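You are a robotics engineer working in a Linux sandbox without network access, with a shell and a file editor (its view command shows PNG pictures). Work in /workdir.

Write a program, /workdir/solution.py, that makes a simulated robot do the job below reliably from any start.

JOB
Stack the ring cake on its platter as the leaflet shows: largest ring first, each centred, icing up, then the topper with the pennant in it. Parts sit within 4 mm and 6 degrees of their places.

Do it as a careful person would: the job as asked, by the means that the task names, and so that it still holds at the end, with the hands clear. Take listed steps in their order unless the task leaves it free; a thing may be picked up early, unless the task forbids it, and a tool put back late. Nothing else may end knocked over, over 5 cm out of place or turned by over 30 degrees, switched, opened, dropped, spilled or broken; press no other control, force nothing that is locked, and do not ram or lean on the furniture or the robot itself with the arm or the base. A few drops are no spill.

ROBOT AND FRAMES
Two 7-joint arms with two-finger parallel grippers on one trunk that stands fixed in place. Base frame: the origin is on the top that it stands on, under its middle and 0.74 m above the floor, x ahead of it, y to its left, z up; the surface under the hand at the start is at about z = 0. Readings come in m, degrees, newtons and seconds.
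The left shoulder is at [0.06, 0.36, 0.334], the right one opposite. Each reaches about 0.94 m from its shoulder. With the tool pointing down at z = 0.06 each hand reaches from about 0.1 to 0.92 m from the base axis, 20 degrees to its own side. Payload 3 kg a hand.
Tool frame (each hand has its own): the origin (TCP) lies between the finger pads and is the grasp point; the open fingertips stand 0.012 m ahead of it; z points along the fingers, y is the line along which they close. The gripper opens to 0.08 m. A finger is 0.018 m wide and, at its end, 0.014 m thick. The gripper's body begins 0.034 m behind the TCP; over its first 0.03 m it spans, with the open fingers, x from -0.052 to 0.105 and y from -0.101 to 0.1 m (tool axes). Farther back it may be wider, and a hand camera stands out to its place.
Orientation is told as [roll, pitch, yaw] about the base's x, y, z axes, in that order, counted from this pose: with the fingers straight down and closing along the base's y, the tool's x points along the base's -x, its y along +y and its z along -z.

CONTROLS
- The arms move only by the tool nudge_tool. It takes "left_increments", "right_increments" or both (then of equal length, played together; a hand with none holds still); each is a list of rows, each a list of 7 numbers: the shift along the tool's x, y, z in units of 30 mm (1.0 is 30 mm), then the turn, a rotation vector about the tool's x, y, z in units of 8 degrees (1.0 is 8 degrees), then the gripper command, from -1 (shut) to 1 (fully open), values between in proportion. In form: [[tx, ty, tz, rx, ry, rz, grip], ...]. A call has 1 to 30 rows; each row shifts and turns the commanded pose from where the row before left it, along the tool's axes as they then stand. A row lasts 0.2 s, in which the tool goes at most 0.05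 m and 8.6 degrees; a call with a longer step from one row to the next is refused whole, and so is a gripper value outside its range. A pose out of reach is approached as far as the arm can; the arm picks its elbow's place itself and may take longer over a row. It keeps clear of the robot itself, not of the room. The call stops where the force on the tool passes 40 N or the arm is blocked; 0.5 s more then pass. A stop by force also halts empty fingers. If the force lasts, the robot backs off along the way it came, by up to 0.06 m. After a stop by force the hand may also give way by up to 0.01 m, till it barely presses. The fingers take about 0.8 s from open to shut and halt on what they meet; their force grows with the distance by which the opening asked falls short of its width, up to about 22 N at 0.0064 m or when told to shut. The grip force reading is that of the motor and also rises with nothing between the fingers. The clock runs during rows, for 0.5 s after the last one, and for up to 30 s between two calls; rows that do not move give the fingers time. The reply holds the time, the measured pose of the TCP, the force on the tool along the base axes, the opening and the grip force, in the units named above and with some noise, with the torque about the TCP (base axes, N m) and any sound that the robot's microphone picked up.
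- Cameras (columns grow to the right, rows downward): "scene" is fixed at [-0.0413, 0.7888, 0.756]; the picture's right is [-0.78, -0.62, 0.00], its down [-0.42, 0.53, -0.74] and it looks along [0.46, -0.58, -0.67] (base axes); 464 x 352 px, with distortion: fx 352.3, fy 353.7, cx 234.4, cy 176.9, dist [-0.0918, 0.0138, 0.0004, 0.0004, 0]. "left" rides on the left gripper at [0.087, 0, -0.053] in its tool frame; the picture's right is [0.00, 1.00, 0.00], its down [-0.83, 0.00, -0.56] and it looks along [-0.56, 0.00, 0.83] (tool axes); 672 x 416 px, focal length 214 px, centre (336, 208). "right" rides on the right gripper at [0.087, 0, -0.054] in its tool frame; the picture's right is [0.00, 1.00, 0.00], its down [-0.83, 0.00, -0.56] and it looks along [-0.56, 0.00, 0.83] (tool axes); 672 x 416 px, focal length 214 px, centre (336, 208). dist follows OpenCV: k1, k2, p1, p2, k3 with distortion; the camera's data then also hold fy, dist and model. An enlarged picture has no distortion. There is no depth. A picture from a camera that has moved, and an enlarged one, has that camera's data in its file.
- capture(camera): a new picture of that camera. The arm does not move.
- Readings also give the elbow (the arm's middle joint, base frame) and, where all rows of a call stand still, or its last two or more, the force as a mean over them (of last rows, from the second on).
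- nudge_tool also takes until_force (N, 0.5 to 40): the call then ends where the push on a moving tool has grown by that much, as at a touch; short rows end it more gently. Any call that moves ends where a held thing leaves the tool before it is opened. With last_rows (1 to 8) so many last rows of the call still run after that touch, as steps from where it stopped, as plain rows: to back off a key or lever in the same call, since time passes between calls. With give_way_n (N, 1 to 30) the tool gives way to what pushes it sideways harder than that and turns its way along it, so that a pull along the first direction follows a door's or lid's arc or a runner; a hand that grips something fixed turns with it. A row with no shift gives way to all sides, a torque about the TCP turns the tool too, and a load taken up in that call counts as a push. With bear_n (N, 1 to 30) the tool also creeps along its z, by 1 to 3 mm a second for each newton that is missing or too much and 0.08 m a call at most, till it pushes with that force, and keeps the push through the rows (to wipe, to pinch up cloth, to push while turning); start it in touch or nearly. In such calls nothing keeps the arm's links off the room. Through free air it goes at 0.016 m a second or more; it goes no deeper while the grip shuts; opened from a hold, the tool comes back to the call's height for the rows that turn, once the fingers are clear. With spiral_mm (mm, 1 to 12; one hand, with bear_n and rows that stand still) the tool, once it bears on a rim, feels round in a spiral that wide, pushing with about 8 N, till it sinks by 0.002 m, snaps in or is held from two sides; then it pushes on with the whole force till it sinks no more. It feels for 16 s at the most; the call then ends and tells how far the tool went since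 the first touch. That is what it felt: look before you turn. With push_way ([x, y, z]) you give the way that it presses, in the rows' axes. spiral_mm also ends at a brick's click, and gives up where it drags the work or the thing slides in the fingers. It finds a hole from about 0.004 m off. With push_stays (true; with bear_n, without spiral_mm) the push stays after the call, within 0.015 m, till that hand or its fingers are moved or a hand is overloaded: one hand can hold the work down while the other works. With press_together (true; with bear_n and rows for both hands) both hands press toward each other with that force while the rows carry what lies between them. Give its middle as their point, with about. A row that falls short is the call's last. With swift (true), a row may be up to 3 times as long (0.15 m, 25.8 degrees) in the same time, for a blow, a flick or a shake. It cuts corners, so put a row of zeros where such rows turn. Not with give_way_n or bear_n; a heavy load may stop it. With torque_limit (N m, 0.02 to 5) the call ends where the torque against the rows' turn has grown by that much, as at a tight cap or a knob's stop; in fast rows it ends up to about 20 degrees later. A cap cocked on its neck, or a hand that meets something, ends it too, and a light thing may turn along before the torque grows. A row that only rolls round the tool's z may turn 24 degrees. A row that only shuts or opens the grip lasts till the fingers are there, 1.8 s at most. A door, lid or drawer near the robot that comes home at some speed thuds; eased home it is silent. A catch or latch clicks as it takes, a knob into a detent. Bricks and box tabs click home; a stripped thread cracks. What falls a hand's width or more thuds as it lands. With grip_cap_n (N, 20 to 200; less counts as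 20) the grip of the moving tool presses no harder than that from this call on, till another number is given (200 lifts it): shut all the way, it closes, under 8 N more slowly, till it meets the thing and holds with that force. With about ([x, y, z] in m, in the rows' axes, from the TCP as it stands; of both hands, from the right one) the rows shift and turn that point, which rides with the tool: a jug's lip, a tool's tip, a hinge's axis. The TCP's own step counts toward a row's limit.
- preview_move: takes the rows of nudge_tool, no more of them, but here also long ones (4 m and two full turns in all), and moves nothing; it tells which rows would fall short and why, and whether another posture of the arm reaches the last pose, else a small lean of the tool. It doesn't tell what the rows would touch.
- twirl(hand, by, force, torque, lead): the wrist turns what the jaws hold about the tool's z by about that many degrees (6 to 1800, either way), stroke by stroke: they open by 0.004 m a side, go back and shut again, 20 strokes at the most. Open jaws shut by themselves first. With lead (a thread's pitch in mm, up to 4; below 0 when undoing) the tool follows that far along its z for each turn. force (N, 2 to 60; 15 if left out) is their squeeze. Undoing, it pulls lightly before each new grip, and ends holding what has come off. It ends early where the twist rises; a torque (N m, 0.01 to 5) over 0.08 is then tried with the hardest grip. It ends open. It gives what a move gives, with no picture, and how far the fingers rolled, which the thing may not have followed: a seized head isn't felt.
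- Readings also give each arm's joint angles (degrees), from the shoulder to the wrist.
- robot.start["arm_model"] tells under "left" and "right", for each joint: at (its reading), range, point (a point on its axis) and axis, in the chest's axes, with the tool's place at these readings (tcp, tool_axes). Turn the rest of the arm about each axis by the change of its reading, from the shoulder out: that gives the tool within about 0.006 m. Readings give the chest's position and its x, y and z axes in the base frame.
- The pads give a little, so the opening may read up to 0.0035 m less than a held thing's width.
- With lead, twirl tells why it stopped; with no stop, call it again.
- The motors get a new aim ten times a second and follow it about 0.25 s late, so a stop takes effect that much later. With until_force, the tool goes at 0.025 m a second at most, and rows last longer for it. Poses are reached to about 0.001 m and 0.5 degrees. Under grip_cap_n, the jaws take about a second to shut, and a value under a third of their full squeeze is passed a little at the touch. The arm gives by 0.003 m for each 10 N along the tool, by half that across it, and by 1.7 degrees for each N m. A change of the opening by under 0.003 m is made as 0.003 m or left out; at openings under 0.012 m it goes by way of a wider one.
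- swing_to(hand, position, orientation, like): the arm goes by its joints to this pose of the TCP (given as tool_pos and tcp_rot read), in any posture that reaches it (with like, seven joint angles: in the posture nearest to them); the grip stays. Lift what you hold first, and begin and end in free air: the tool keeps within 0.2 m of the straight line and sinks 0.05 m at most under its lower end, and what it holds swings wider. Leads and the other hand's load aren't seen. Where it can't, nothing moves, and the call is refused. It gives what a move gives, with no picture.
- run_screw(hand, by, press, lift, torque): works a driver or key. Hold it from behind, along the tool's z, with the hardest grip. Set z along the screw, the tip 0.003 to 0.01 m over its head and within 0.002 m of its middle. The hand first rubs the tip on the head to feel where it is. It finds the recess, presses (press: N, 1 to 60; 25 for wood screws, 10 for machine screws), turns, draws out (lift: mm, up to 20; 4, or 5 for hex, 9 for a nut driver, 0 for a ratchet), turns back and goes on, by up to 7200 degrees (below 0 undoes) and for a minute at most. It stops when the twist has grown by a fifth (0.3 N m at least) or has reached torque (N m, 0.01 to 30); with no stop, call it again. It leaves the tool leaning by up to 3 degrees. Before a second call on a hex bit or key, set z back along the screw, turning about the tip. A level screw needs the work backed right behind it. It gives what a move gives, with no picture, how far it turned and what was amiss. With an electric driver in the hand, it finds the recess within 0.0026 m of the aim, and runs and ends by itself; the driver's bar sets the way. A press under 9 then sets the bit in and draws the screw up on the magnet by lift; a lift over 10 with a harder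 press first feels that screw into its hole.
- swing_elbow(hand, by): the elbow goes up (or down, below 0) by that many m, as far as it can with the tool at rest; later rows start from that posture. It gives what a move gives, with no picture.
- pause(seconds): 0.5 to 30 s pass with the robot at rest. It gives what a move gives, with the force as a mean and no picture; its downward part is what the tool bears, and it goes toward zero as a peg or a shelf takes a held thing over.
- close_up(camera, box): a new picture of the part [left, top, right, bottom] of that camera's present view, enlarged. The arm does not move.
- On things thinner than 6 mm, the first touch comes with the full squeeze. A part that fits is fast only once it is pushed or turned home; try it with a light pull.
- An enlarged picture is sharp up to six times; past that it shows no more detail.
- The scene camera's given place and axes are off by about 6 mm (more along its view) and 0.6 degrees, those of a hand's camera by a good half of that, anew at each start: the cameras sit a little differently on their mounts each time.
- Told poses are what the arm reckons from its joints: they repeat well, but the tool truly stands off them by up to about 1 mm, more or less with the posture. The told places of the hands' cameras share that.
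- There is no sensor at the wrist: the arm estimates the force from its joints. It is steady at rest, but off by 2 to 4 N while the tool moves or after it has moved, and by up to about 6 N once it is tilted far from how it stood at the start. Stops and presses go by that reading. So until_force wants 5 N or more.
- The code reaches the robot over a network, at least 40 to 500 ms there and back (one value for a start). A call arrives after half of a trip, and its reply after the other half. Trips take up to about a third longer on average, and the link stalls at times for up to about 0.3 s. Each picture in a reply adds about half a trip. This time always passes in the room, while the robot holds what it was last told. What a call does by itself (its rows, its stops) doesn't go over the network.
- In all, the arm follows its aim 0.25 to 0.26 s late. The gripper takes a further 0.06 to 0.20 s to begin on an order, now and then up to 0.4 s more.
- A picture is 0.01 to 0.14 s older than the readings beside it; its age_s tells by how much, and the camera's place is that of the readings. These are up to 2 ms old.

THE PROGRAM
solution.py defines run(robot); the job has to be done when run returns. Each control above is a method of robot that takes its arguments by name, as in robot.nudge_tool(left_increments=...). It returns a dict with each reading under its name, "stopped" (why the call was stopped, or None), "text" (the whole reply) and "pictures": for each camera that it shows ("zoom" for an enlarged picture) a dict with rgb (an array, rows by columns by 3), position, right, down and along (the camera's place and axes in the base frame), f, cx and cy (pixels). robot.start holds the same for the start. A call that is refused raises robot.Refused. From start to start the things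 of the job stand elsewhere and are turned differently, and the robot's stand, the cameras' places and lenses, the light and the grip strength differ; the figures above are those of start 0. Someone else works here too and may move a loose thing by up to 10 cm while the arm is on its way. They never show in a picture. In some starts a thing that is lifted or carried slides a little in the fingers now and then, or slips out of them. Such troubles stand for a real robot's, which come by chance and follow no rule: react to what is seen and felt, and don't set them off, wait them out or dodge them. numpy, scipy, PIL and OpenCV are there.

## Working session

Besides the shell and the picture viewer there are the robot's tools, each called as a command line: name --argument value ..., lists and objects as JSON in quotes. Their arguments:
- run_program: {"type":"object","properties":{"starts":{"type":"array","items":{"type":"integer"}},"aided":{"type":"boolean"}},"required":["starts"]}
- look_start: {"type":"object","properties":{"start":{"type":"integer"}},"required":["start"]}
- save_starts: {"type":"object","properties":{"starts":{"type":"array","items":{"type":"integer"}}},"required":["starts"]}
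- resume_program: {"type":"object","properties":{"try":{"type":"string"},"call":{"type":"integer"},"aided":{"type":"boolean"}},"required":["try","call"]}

Start 0 reads:
time: 0.0
left_tool_pos: [0.501, 0.4476, 0.3049]
left_tcp_rot: [0.0, 0.0, 0.0]
left_wrist_force: [0.0, 0.0, 0.0]
left_torque: [0.0, 0.0, 0.0]
left_gripper_width: 0.08
left_gripper_force: 0.1
left_joint angles: [-11.5, -15.0, 0.3, 139.3, 0.1, 55.7, -11.3]
left_elbow: [0.058, 0.3588, 0.661]
right_tool_pos: [0.6116, -0.0249, 0.3366]
right_tcp_rot: [-0.2, 0.0, 0.1]
right_wrist_force: [0.0, 0.0, 0.0]
right_torque: [0.0, 0.0, 0.0]
right_gripper_width: 0.08
right_gripper_force: 0.1
right_joint angles: [26.6, 17.0, 5.4, 95.3, -1.9, 67.9, 32.4]
right_elbow: [0.209, -0.277, 0.6119]
chest position: [-0.0002, 0.0001, 0.3341]
chest axes: [[1.0, 0.0, 0.0], [0.0, 1.0, 0.0], [0.0, 0.0, 1.0]]
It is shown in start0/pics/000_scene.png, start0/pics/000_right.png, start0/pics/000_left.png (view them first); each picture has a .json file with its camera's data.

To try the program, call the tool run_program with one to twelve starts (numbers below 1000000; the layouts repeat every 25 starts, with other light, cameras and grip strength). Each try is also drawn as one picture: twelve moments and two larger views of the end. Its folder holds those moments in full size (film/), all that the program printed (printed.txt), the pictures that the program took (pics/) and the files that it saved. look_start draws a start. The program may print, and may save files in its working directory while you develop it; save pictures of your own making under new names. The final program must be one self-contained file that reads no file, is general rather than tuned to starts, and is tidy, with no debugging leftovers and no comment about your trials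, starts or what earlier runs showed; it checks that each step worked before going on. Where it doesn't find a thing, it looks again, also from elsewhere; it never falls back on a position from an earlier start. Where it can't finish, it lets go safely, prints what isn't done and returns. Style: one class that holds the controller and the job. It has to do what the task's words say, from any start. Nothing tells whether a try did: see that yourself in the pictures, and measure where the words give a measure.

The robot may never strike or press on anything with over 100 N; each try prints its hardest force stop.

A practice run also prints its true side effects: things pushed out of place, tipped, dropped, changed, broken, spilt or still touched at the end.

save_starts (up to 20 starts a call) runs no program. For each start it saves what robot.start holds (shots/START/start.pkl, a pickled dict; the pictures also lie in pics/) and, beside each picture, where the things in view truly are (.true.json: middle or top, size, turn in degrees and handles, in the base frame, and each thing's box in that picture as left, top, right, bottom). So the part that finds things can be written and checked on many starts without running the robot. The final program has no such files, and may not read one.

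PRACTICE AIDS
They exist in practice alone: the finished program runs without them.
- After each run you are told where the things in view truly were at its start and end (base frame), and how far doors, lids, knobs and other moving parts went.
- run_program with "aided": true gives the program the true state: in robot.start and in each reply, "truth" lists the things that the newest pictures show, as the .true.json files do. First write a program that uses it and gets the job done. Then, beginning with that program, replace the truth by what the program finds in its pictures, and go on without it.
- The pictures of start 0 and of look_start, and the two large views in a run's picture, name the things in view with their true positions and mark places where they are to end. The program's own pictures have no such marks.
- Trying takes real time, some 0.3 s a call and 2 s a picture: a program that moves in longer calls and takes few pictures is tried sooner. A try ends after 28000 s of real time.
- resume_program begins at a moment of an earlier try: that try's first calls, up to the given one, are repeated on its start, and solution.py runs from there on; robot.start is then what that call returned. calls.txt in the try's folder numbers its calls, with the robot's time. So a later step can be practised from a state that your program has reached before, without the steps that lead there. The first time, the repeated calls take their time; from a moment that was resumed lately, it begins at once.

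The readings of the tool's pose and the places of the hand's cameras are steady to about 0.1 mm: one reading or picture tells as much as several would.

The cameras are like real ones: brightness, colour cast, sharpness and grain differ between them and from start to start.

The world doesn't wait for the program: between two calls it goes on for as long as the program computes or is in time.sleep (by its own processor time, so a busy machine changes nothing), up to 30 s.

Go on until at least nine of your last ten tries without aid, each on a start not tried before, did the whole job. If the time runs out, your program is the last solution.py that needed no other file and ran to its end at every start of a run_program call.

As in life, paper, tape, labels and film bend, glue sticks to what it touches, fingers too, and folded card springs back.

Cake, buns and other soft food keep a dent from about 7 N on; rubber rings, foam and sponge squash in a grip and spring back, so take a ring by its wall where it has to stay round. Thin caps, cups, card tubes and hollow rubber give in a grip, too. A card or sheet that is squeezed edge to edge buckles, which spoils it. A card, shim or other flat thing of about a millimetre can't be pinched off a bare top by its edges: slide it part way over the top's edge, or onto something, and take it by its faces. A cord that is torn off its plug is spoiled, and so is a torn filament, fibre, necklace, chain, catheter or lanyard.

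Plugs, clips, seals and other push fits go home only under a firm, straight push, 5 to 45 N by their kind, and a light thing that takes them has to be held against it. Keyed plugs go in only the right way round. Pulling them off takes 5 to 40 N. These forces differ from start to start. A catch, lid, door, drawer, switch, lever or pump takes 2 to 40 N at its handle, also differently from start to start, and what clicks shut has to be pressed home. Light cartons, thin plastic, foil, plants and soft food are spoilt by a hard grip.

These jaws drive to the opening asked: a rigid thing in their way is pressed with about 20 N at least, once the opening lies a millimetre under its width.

```bash
cd /workdir; ls -laR . | head -50; cat start0/pics/*.json; nproc; free -g; python3 -V
```

```text
.:
total 16
drwxr-xr-x  4 agent agent 4096 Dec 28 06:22 .
drwxr-xr-x 22 root  root  4096 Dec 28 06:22 ..
drwxr-xr-x  2 agent agent 4096 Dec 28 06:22 pics
drwxr-xr-x  3 agent agent 4096 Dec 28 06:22 start0

./pics:
total 8
drwxr-xr-x 2 agent agent 4096 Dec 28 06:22 .
drwxr-xr-x 4 agent agent 4096 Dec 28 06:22 ..

./start0:
total 12
drwxr-xr-x 3 agent agent 4096 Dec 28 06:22 .
drwxr-xr-x 4 agent agent 4096 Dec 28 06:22 ..
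drwxr-xr-x 2 agent agent 4096 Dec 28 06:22 pics

./start0/pics:
total 1012
drwxr-xr-x 2 agent agent   4096 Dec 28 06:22 .
drwxr-xr-x 3 agent agent   4096 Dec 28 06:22 ..
-rw-r--r-- 1 agent agent    196 Jan  1  1970 000_left.json
-rw-r--r-- 1 agent agent 374926 Jan  1  1970 000_left.png
-rw-r--r-- 1 agent agent    196 Jan  1  1970 000_right.json
-rw-r--r-- 1 agent agent 375469 Jan  1  1970 000_right.png
-rw-r--r-- 1 agent agent    276 Jan  1  1970 000_scene.json
-rw-r--r-- 1 agent agent 262084 Jan  1  1970 000_scene.png
{"position": [0.4134, 0.4475, 0.3577], "right": [0.0011, 1.0, 0.0005], "down": [0.8277, -0.0012, 0.5612], "along": [0.5612, -0.0001, -0.8277], "f": 214.1, "cx": 336.0, "cy": 208.0, "age_s": 0.139}{"position": [0.5251, -0.0241, 0.3902], "right": [0.0002, 1.0, -0.0023], "down": [0.8273, 0.0011, 0.5619], "along": [0.5619, -0.002, -0.8273], "f": 214.1, "cx": 336.0, "cy": 208.0, "age_s": 0.106}{"position": [-0.0413, 0.7888, 0.756], "right": [-0.7835, -0.6214, 0.0], "down": [-0.4165, 0.5252, -0.7421], "along": [0.4612, -0.5814, -0.6703], "f": 352.3, "cx": 234.4, "cy": 176.9, "fy": 353.7, "dist": [-0.0918, 0.0138, 0.0004, 0.0004, 0], "model": "radial", "age_s": 0.13}2
               total        used        free      shared  buff/cache   available
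Mem:               3           0           3           0           0           3
Swap:              0           0           0
Python 3.13.15
```

View /workdir/start0/pics/000_scene.png

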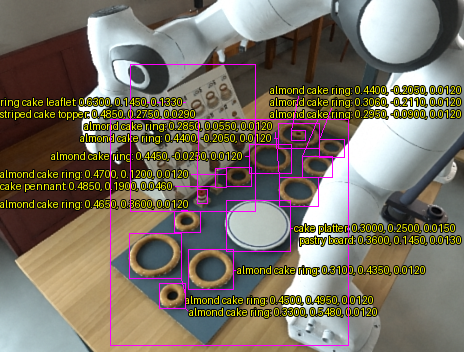

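View /workdir/start0/pics/000_right.png

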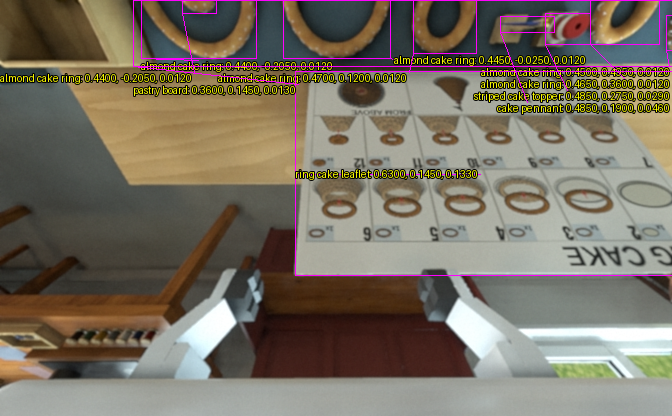

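View /workdir/start0/pics/000_left.png

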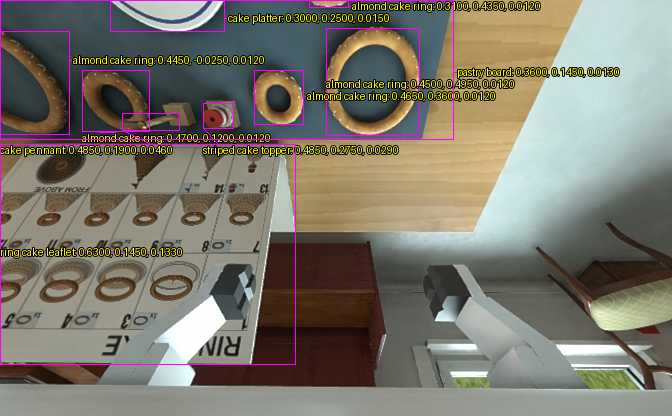

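save_starts --starts '[0,1,2,3,4,5,6,7,8,9,10,11,12,13,14,15,16,17,18,19]'

```text
shots/0: start.pkl, pics/000_scene.true.json, pics/000_right.true.json, pics/000_left.true.json
shots/1: start.pkl, pics/000_scene.true.json, pics/000_right.true.json, pics/000_left.true.json
shots/2: start.pkl, pics/000_scene.true.json, pics/000_right.true.json, pics/000_left.true.json
shots/3: start.pkl, pics/000_scene.true.json, pics/000_right.true.json, pics/000_left.true.json
shots/4: start.pkl, pics/000_scene.true.json, pics/000_right.true.json, pics/000_left.true.json
shots/5: start.pkl, pics/000_scene.true.json, pics/000_right.true.json, pics/000_left.true.json
shots/6: start.pkl, pics/000_scene.true.json, pics/000_right.true.json, pics/000_left.true.json
shots/7: start.pkl, pics/000_scene.true.json, pics/000_right.true.json, pics/000_left.true.json
shots/8: start.pkl, pics/000_scene.true.json, pics/000_right.true.json, pics/000_left.true.json
shots/9: start.pkl, pics/000_scene.true.json, pics/000_right.true.json, pics/000_left.true.json
shots/10: start.pkl, pics/000_scene.true.json, pics/000_right.true.json, pics/000_left.true.json
shots/11: start.pkl, pics/000_scene.true.json, pics/000_right.true.json, pics/000_left.true.json
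shots/12: start.pkl, pics/000_scene.true.json, pics/000_right.true.json, pics/000_left.true.json
shots/13: start.pkl, pics/000_scene.true.json, pics/000_right.true.json, pics/000_left.true.json
shots/14: start.pkl, pics/000_scene.true.json, pics/000_right.true.json, pics/000_left.true.json
shots/15: start.pkl, pics/000_scene.true.json, pics/000_right.true.json, pics/000_left.true.json
shots/16: start.pkl, pics/000_scene.true.json, pics/000_right.true.json, pics/000_left.true.json
shots/17: start.pkl, pics/000_scene.true.json, pics/000_right.true.json, pics/000_left.true.json
shots/18: start.pkl, pics/000_scene.true.json, pics/000_right.true.json, pics/000_left.true.json
shots/19: start.pkl, pics/000_scene.true.json, pics/000_right.true.json, pics/000_left.true.json
```

save_starts --starts '[20,21,22,23,24]'

```text
shots/20: start.pkl, pics/000_scene.true.json, pics/000_right.true.json, pics/000_left.true.json
shots/21: start.pkl, pics/000_scene.true.json, pics/000_right.true.json, pics/000_left.true.json
shots/22: start.pkl, pics/000_scene.true.json, pics/000_right.true.json, pics/000_left.true.json
shots/23: start.pkl, pics/000_scene.true.json, pics/000_right.true.json, pics/000_left.true.json
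shots/24: start.pkl, pics/000_scene.true.json, pics/000_right.true.json, pics/000_left.true.json
```

```bash
cd /workdir; ls -R shots/0; cat shots/0/pics/000_scene.true.json; python3 -c "
import pickle
s=pickle.load(open('shots/0/start.pkl','rb'))
for k,v in s.items():
    if k=='pictures':
        for c,p in v.items(): print(c,{a:(b if a!='rgb' else b.shape) for a,b in p.items()})
    else: print(k,repr(v))
"
```

```text
shots/0:
pics
start.pkl

shots/0/pics:
000_left.json
000_left.png
000_left.true.json
000_right.json
000_right.png
000_right.true.json
000_scene.json
000_scene.png
000_scene.true.json
{"time_s": 0.0, "things": [{"name": "almond cake ring", "centre": [0.44, -0.205, 0.012], "size": [0.15, 0.15, 0.013], "yaw": -90.0, "tilt": 0, "foot_top_z": [0.005, 0.018], "box": [278, 123, 319, 148]}, {"name": "almond cake ring", "centre": [0.445, -0.025, 0.012], "size": [0.14, 0.14, 0.013], "yaw": -90.0, "tilt": 0, "foot_top_z": [0.005, 0.018], "box": [249, 144, 291, 173]}, {"name": "almond cake ring", "centre": [0.45, 0.495, 0.012], "size": [0.13, 0.13, 0.013], "yaw": -90.0, "tilt": 0, "foot_top_z": [0.005, 0.018], "box": [129, 233, 181, 278]}, {"name": "almond cake ring", "centre": [0.285, 0.055, 0.012], "size": [0.12, 0.12, 0.013], "yaw": -90.0, "tilt": 0, "foot_top_z": [0.005, 0.018], "box": [279, 177, 318, 206]}, {"name": "almond cake ring", "centre": [0.31, 0.435, 0.012], "size": [0.11, 0.11, 0.013], "yaw": -90.0, "tilt": 0, "foot_top_z": [0.005, 0.018], "box": [188, 249, 233, 289]}, {"name": "almond cake ring", "centre": [0.295, -0.09, 0.012], "size": [0.1, 0.1, 0.013], "yaw": -90.0, "tilt": 0, "foot_top_z": [0.005, 0.018], "box": [302, 156, 332, 177]}, {"name": "almond cake ring", "centre": [0.306, -0.211, 0.012], "size": [0.09, 0.09, 0.013], "yaw": 1.0, "tilt":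 0, "foot_top_z": [0.005, 0.018], "box": [319, 139, 344, 157]}, {"name": "almond cake ring", "centre": [0.47, 0.12, 0.012], "size": [0.08, 0.08, 0.013], "yaw": -90.0, "tilt": 0, "foot_top_z": [0.005, 0.018], "box": [226, 167, 251, 186]}, {"name": "almond cake ring", "centre": [0.465, 0.36, 0.012], "size": [0.07, 0.07, 0.013], "yaw": -90.0, "tilt": 0, "foot_top_z": [0.005, 0.018], "box": [174, 211, 200, 232]}, {"name": "almond cake ring", "centre": [0.33, 0.548, 0.012], "size": [0.06, 0.06, 0.013], "yaw": -90.0, "tilt": 0, "foot_top_z": [0.005, 0.018], "box": [159, 283, 185, 308]}, {"name": "almond cake ring", "centre": [0.44, -0.205, 0.012], "size": [0.05, 0.05, 0.013], "yaw": -90.0, "tilt": 0, "foot_top_z": [0.005, 0.018], "box": [291, 130, 305, 140]}, {"name": "striped cake topper", "centre": [0.485, 0.275, 0.029], "size": [0.032, 0.032, 0.041], "yaw": -90.0, "tilt": 0, "foot_top_z": [0.008, 0.049], "box": [197, 189, 207, 203]}, {"name": "cake pennant", "centre": [0.485, 0.19, 0.046], "size": [0.046, 0.009, 0.084], "yaw": -90.0, "tilt": 2, "foot_top_z": [0.004, 0.089], "box": [215, 168, 226, 187]}, {"name": "ring cake leaflet", "centre": [0.63, 0.145, 0.133], "size": [0.42, 0.193, 0.265], "yaw": -90.0, "tilt": 0, "foot_top_z": [0.0, 0.265], "box": [130, 64, 255, 211]}, {"name": "cake platter", "centre": [0.3, 0.25, 0.015], "size": [0.178, 0.178, 0.02], "yaw": -90.0, "tilt": 0, "foot_top_z": [0.005, 0.025], "box": [226, 200, 290, 251]}, {"name": "pastry board", "centre": [0.36, 0.145, 0.013], "size": [0.88, 0.33, 0.025], "yaw": -90.0, "tilt": 0, "foot_top_z": [0.0, 0.025], "box": [110, 119, 348, 345]}]}stopped None
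text 'time: 0.0\nleft_tool_pos: [0.501, 0.4476, 0.3049]\nleft_tcp_rot: [0.0, 0.0, 0.0]\nleft_wrist_force: [0.0, 0.0, 0.0]\nleft_torque: [0.0, 0.0, 0.0]\nleft_gripper_width: 0.08\nleft_gripper_force: 0.1\nleft_joint angles: [-11.5, -15.0, 0.3, 139.3, 0.1, 55.7, -11.3]\nleft_elbow: [0.058, 0.3588, 0.661]\nright_tool_pos: [0.6116, -0.0249, 0.3366]\nright_tcp_rot: [-0.2, 0.0, 0.1]\nright_wrist_force: [0.0, 0.0, 0.0]\nright_torque: [0.0, 0.0, 0.0]\nright_gripper_width: 0.08\nright_gripper_force: 0.1\nright_joint angles: [26.6, 17.0, 5.4, 95.3, -1.9, 67.9, 32.4]\nright_elbow: [0.209, -0.277, 0.6119]\nchest position: [-0.0002, 0.0001, 0.3341]\nchest axes: [[1.0, 0.0, 0.0], [0.0, 1.0, 0.0], [0.0, 0.0, 1.0]]'
time 0.0
left_tool_pos [0.501, 0.4476, 0.3049]
left_tcp_rot [0.0, 0.0, 0.0]
left_wrist_force [0.0, 0.0, 0.0]
left_torque [0.0, 0.0, 0.0]
left_gripper_width 0.08
left_gripper_force 0.1
left_joint angles [-11.5, -15.0, 0.3, 139.3, 0.1, 55.7, -11.3]
left_elbow [0.058, 0.3588, 0.661]
right_tool_pos [0.6116, -0.0249, 0.3366]
right_tcp_rot [-0.2, 0.0, 0.1]
right_wrist_force [0.0, 0.0, 0.0]
right_torque [0.0, 0.0, 0.0]
right_gripper_width 0.08
right_gripper_force 0.1
right_joint angles [26.6, 17.0, 5.4, 95.3, -1.9, 67.9, 32.4]
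right_elbow [0.209, -0.277, 0.6119]
chest position [-0.0002, 0.0001, 0.3341]
chest axes [[1.0, 0.0, 0.0], [0.0, 1.0, 0.0], [0.0, 0.0, 1.0]]
scene {'position': array([-0.0413,  0.7888,  0.756 ]), 'right': array([-0.7835, -0.6214,  0.    ]), 'down': array([-0.4165,  0.5252, -0.7421]), 'along': array([ 0.4612, -0.5814, -0.6703]), 'f': 352.3, 'cx': 234.4, 'cy': 176.9, 'fy': 353.7, 'dist': array([-0.0918,  0.0138,  0.0004,  0.0004,  0.    ]), 'model': 'radial', 'age_s': 0.13, 'rgb': (352, 464, 3)}
right {'position': array([ 0.5251, -0.0241,  0.3902]), 'right': array([ 2.0e-04,  1.0e+00, -2.3e-03]), 'down': array([0.8273, 0.0011, 0.5619]), 'along': array([ 0.5619, -0.002 , -0.8273]), 'f': 214.1, 'cx': 336.0, 'cy': 208.0, 'age_s': 0.106, 'rgb': (416, 672, 3)}
left {'position': array([0.4134, 0.4475, 0.3577]), 'right': array([1.1e-03, 1.0e+00, 5.0e-04]), 'down': array([ 0.8277, -0.0012,  0.5612]), 'along': array([ 5.612e-01, -1.000e-04, -8.277e-01]), 'f': 214.1, 'cx': 336.0, 'cy': 208.0, 'age_s': 0.139, 'rgb': (416, 672, 3)}
arm_model {'left': {'at': [-11.54, -14.99, 0.3, 139.32, 0.09, 55.69, -11.3], 'range': [[-164.0, 164.0], [-99.0, 99.0], [-164.0, 164.0], [6.0, 174.0], [-164.0, 164.0], [-33.0, 179.0], [-209.0, 119.0]], 'point': [[0.06, 0.36, 0.0], [0.06, 0.36, 0.0], [-0.0201, 0.3437, 0.3053], [0.0581, 0.3592, 0.3266], [0.4147, 0.4303, 0.1782], [0.4147, 0.4303, 0.1782], [0.501, 0.4476, 0.0712]], 'axis': [[0.0, 0.0, -1.0], [-0.2, 0.9798, 0.0], [0.2534, 0.0517, -0.966], [-0.1952, 0.9808, 0.0013], [-0.8098, -0.1619, 0.564], [-0.196, 0.9806, 0.0], [0.0003, 0.0, 1.0]], 'slides': [False, False, False, False, False, False, False], 'tcp': [0.5009, 0.4476, -0.0288], 'tool_axes': [[-1.0, -0.0001, 0.0003], [-0.0001, 1.0, 0.0], [-0.0003, 0.0, -1.0]]}, 'right': {'at': [26.59, 16.97, 5.39,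 95.28, -1.89, 67.88, 32.41], 'range': [[-164.0, 164.0], [-99.0, 99.0], [-164.0, 164.0], [6.0, 174.0], [-164.0, 164.0], [-33.0, 179.0], [-209.0, 119.0]], 'point': [[0.06, -0.36, 0.0], [0.06, -0.36, 0.0], [0.1425, -0.3187, 0.3023], [0.2093, -0.2766, 0.2783], [0.5371, -0.0715, 0.2097], [0.5371, -0.0715, 0.2097], [0.6115, -0.0246, 0.1026]], 'axis': [[0.0, 0.0, 1.0], [-0.4477, 0.8942, 0.0], [0.261, 0.1307, 0.9565], [-0.526, 0.85, 0.0274], [0.7819, 0.4961, -0.3775], [-0.5368, 0.8437, -0.0031], [0.0008, -0.0032, -1.0]], 'slides': [False, False, False, False, False, False, False], 'tcp': [0.6115, -0.0249, 0.0026], 'tool_axes': [[-1.0, -0.0009, -0.0008], [-0.0009, 1.0, -0.0032], [0.0008, -0.0032, -1.0]]}}
```

```bash
cd /workdir; cat > lay.py <<'E'
import json,pickle,glob
import numpy as np
for s in range(25):
    T={}
    for c in ['scene','left','right']:
        for t in json.load(open(f'shots/{s}/pics/000_{c}.true.json'))['things']:
            T[(t['name'],tuple(t['size']),tuple(t['centre']))]=t
    st=pickle.load(open(f'shots/{s}/start.pkl','rb'))
    print('==',s,st['left_tool_pos'],st['left_tcp_rot'],st['right_tool_pos'],st['right_tcp_rot'],st['chest position'],st['pictures']['scene']['position'])
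    r=[t for t in T.values() if t['name']=='almond cake ring']
    print('  rings',len(r),' '.join(f"{t['size'][0]*1000:.0f}/{t['size'][2]*1000:.0f}:({t['centre'][0]*1000:.0f},{t['centre'][1]*1000:.0f},{t['centre'][2]*1000:.0f}){'T%d'%t['tilt'] if t['tilt'] else ''}" for t in sorted(r,key=lambda t:-t['size'][0])))
    for t in T.values():
        if t['name']!='almond cake ring': print('  ',t['name'],t['centre'],t['size'],t['yaw'],t['tilt'],t['foot_top_z'],{k:v for k,v in t.items() if k not in('name','centre','size','yaw','tilt','foot_top_z','box')})
E
python3 lay.py
```

```text
== 0 [0.501, 0.4476, 0.3049] [0.0, 0.0, 0.0] [0.6116, -0.0249, 0.3366] [-0.2, 0.0, 0.1] [-0.0002, 0.0001, 0.3341] [-0.0413  0.7888  0.756 ]
  rings 11 150/13:(440,-205,12) 140/13:(445,-25,12) 130/13:(450,495,12) 120/13:(285,55,12) 110/13:(310,435,12) 100/13:(295,-90,12) 90/13:(306,-211,12) 80/13:(470,120,12) 70/13:(465,360,12) 60/13:(330,548,12) 50/13:(440,-205,12)
   striped cake topper [0.485, 0.275, 0.029] [0.032, 0.032, 0.041] -90.0 0 [0.008, 0.049] {}
   cake pennant [0.485, 0.19, 0.046] [0.046, 0.009, 0.084] -90.0 2 [0.004, 0.089] {}
   ring cake leaflet [0.63, 0.145, 0.133] [0.42, 0.193, 0.265] -90.0 0 [0.0, 0.265] {}
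   cake platter [0.3, 0.25, 0.015] [0.178, 0.178, 0.02] -90.0 0 [0.005, 0.025] {}
   pastry board [0.36, 0.145, 0.013] [0.88, 0.33, 0.025] -90.0 0 [0.0, 0.025] {}
== 1 [0.4609, 0.3865, 0.3147] [0.0, 0.0, 0.0] [0.6556, -0.0509, 0.3045] [0.0, 0.0, 0.0] [-0.0001, -0.0001, 0.334] [-0.0161  0.6998  0.8562]
  rings 11 150/13:(440,-205,12) 140/13:(445,-25,12) 130/13:(450,495,12) 120/13:(285,55,12) 110/13:(310,435,12) 100/13:(295,-90,12) 90/13:(274,-222,12) 80/13:(470,120,12) 70/13:(446,347,12) 60/13:(330,548,12) 50/13:(440,-205,12)
   striped cake topper [0.485, 0.275, 0.029] [0.032, 0.032, 0.041] -90.0 0 [0.008, 0.049] {}
   cake pennant [0.485, 0.19, 0.046] [0.046, 0.009, 0.084] -90.0 2 [0.004, 0.089] {}
   ring cake leaflet [0.63, 0.145, 0.133] [0.42, 0.193, 0.265] -90.0 0 [0.0, 0.265] {}
   cake platter [0.3, 0.25, 0.015] [0.178, 0.178, 0.02] -90.0 0 [0.005, 0.025] {}
   pastry board [0.36, 0.145, 0.013] [0.88, 0.33, 0.025] -90.0 0 [0.0, 0.025] {}
== 2 [0.5561, 0.3782, 0.2799] [0.0, -0.1, -0.2] [0.6148, -0.017, 0.3349] [0.0, 0.0, 0.0] [0.0, 0.0001, 0.3341] [0.008  0.7684 0.8038]
  rings 11 150/13:(440,-205,12) 140/13:(445,-25,12) 130/13:(450,495,12) 120/13:(285,55,12) 110/13:(310,435,12) 100/13:(295,-90,12) 90/13:(290,-225,12) 80/13:(470,120,12) 70/13:(448,346,12) 60/13:(330,548,12) 50/13:(440,-205,12)
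   striped cake topper [0.485, 0.275, 0.029] [0.032, 0.032, 0.041] -90.0 0 [0.008, 0.049] {}
   cake pennant [0.485, 0.19, 0.046] [0.046, 0.009, 0.084] -90.0 2 [0.004, 0.089] {}
   ring cake leaflet [0.63, 0.145, 0.133] [0.42, 0.193, 0.265] -90.0 0 [0.0, 0.265] {}
   cake platter [0.3, 0.25, 0.015] [0.178, 0.178, 0.02] -90.0 0 [0.005, 0.025] {}
   pastry board [0.36, 0.145, 0.013] [0.88, 0.33, 0.025] -90.0 0 [0.0, 0.025] {}
== 3 [0.4966, 0.2958, 0.3014] [0.0, 0.0, 0.0] [0.5525, -0.0907, 0.3317] [0.0, -0.1, 0.0] [-0.0001, -0.0001, 0.334] [-0.0329  0.0383  1.076 ]
  rings 11 150/13:(440,-255,12) 140/13:(445,-75,12) 130/13:(450,445,12) 120/13:(285,5,12) 110/13:(310,385,12) 100/13:(295,-140,12) 90/13:(273,-269,12) 80/13:(470,70,12) 70/13:(465,310,12) 60/13:(330,498,12) 50/13:(440,-255,12)
   striped cake topper [0.485, 0.225, 0.029] [0.032, 0.032, 0.041] -90.0 0 [0.008, 0.049] {}
   cake pennant [0.485, 0.14, 0.046] [0.046, 0.009, 0.084] -90.0 2 [0.004, 0.089] {}
   ring cake leaflet [0.63, 0.095, 0.133] [0.42, 0.193, 0.265] -90.0 0 [0.0, 0.265] {}
   cake platter [0.3, 0.2, 0.015] [0.178, 0.178, 0.02] -90.0 0 [0.005, 0.025] {}
   pastry board [0.36, 0.095, 0.013] [0.88, 0.33, 0.025] -90.0 0 [0.0, 0.025] {}
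== 4 [0.5447, 0.3534, 0.3372] [0.0, 0.1, -0.1] [0.5991, -0.1328, 0.2698] [0.0, 0.1, 0.0] [0.0, 0.0, 0.3339] [ 0.0194 -0.1067  1.0975]
  rings 11 150/13:(440,-255,12) 140/13:(445,-75,12) 130/13:(506,445,12) 120/13:(285,5,12) 110/13:(310,385,12) 100/13:(295,-140,12) 90/13:(293,-257,12) 80/13:(470,70,12) 70/13:(465,310,12) 60/13:(330,498,12) 50/13:(440,-255,12)
   striped cake topper [0.485, 0.225, 0.029] [0.032, 0.032, 0.041] -90.0 0 [0.008, 0.049] {}
   cake pennant [0.485, 0.14, 0.046] [0.046, 0.009, 0.084] -90.0 2 [0.004, 0.089] {}
   ring cake leaflet [0.63, 0.095, 0.133] [0.42, 0.193, 0.265] -90.0 0 [0.0, 0.265] {}
   pastry board [0.36, 0.095, 0.013] [0.88, 0.33, 0.025] -90.0 0 [0.0, 0.025] {}
   cake platter [0.3, 0.2, 0.015] [0.178, 0.178, 0.02] -90.0 0 [0.005, 0.025] {}
== 5 [0.4378, 0.3583, 0.3258] [0.1, 0.0, -0.2] [0.5143, -0.0301, 0.2721] [0.0, -0.1, 0.1] [-0.0, -0.0001, 0.3339] [0.0181 0.0393 1.0924]
  rings 11 150/13:(440,-205,12) 140/13:(445,-25,12) 130/13:(450,495,12) 120/13:(285,55,12) 110/13:(310,435,12) 100/13:(295,-90,12) 90/13:(290,-225,12) 80/13:(470,120,12) 70/13:(457,351,12) 60/13:(314,541,12) 50/13:(440,-205,12)
   striped cake topper [0.485, 0.275, 0.029] [0.032, 0.032, 0.041] -90.0 0 [0.008, 0.049] {}
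   cake pennant [0.485, 0.19, 0.046] [0.046, 0.009, 0.084] -90.0 2 [0.004, 0.089] {}
   ring cake leaflet [0.63, 0.145, 0.133] [0.42, 0.193, 0.265] -90.0 0 [0.0, 0.265] {}
   pastry board [0.36, 0.145, 0.013] [0.88, 0.33, 0.025] -90.0 0 [0.0, 0.025] {}
   cake platter [0.3, 0.25, 0.015] [0.178, 0.178, 0.02] -90.0 0 [0.005, 0.025] {}Traceback (most recent call last):
  File "/workdir/lay.py", line 7, in <module>
    T[(t['name'],tuple(t['size']),tuple(t['centre']))]=t
                       ~^^^^^^^^
KeyError: 'size'
```

```bash
cd /workdir; python3 -c "
from PIL import Image
W=Image.new('RGB',(464*4,352*3))
for i in range(12):
    W.paste(Image.open(f'shots/{i}/pics/000_scene.png'),(464*(i%4),352*(i//4)))
W.save('m0.png')
"
```

```text
(no output)
```

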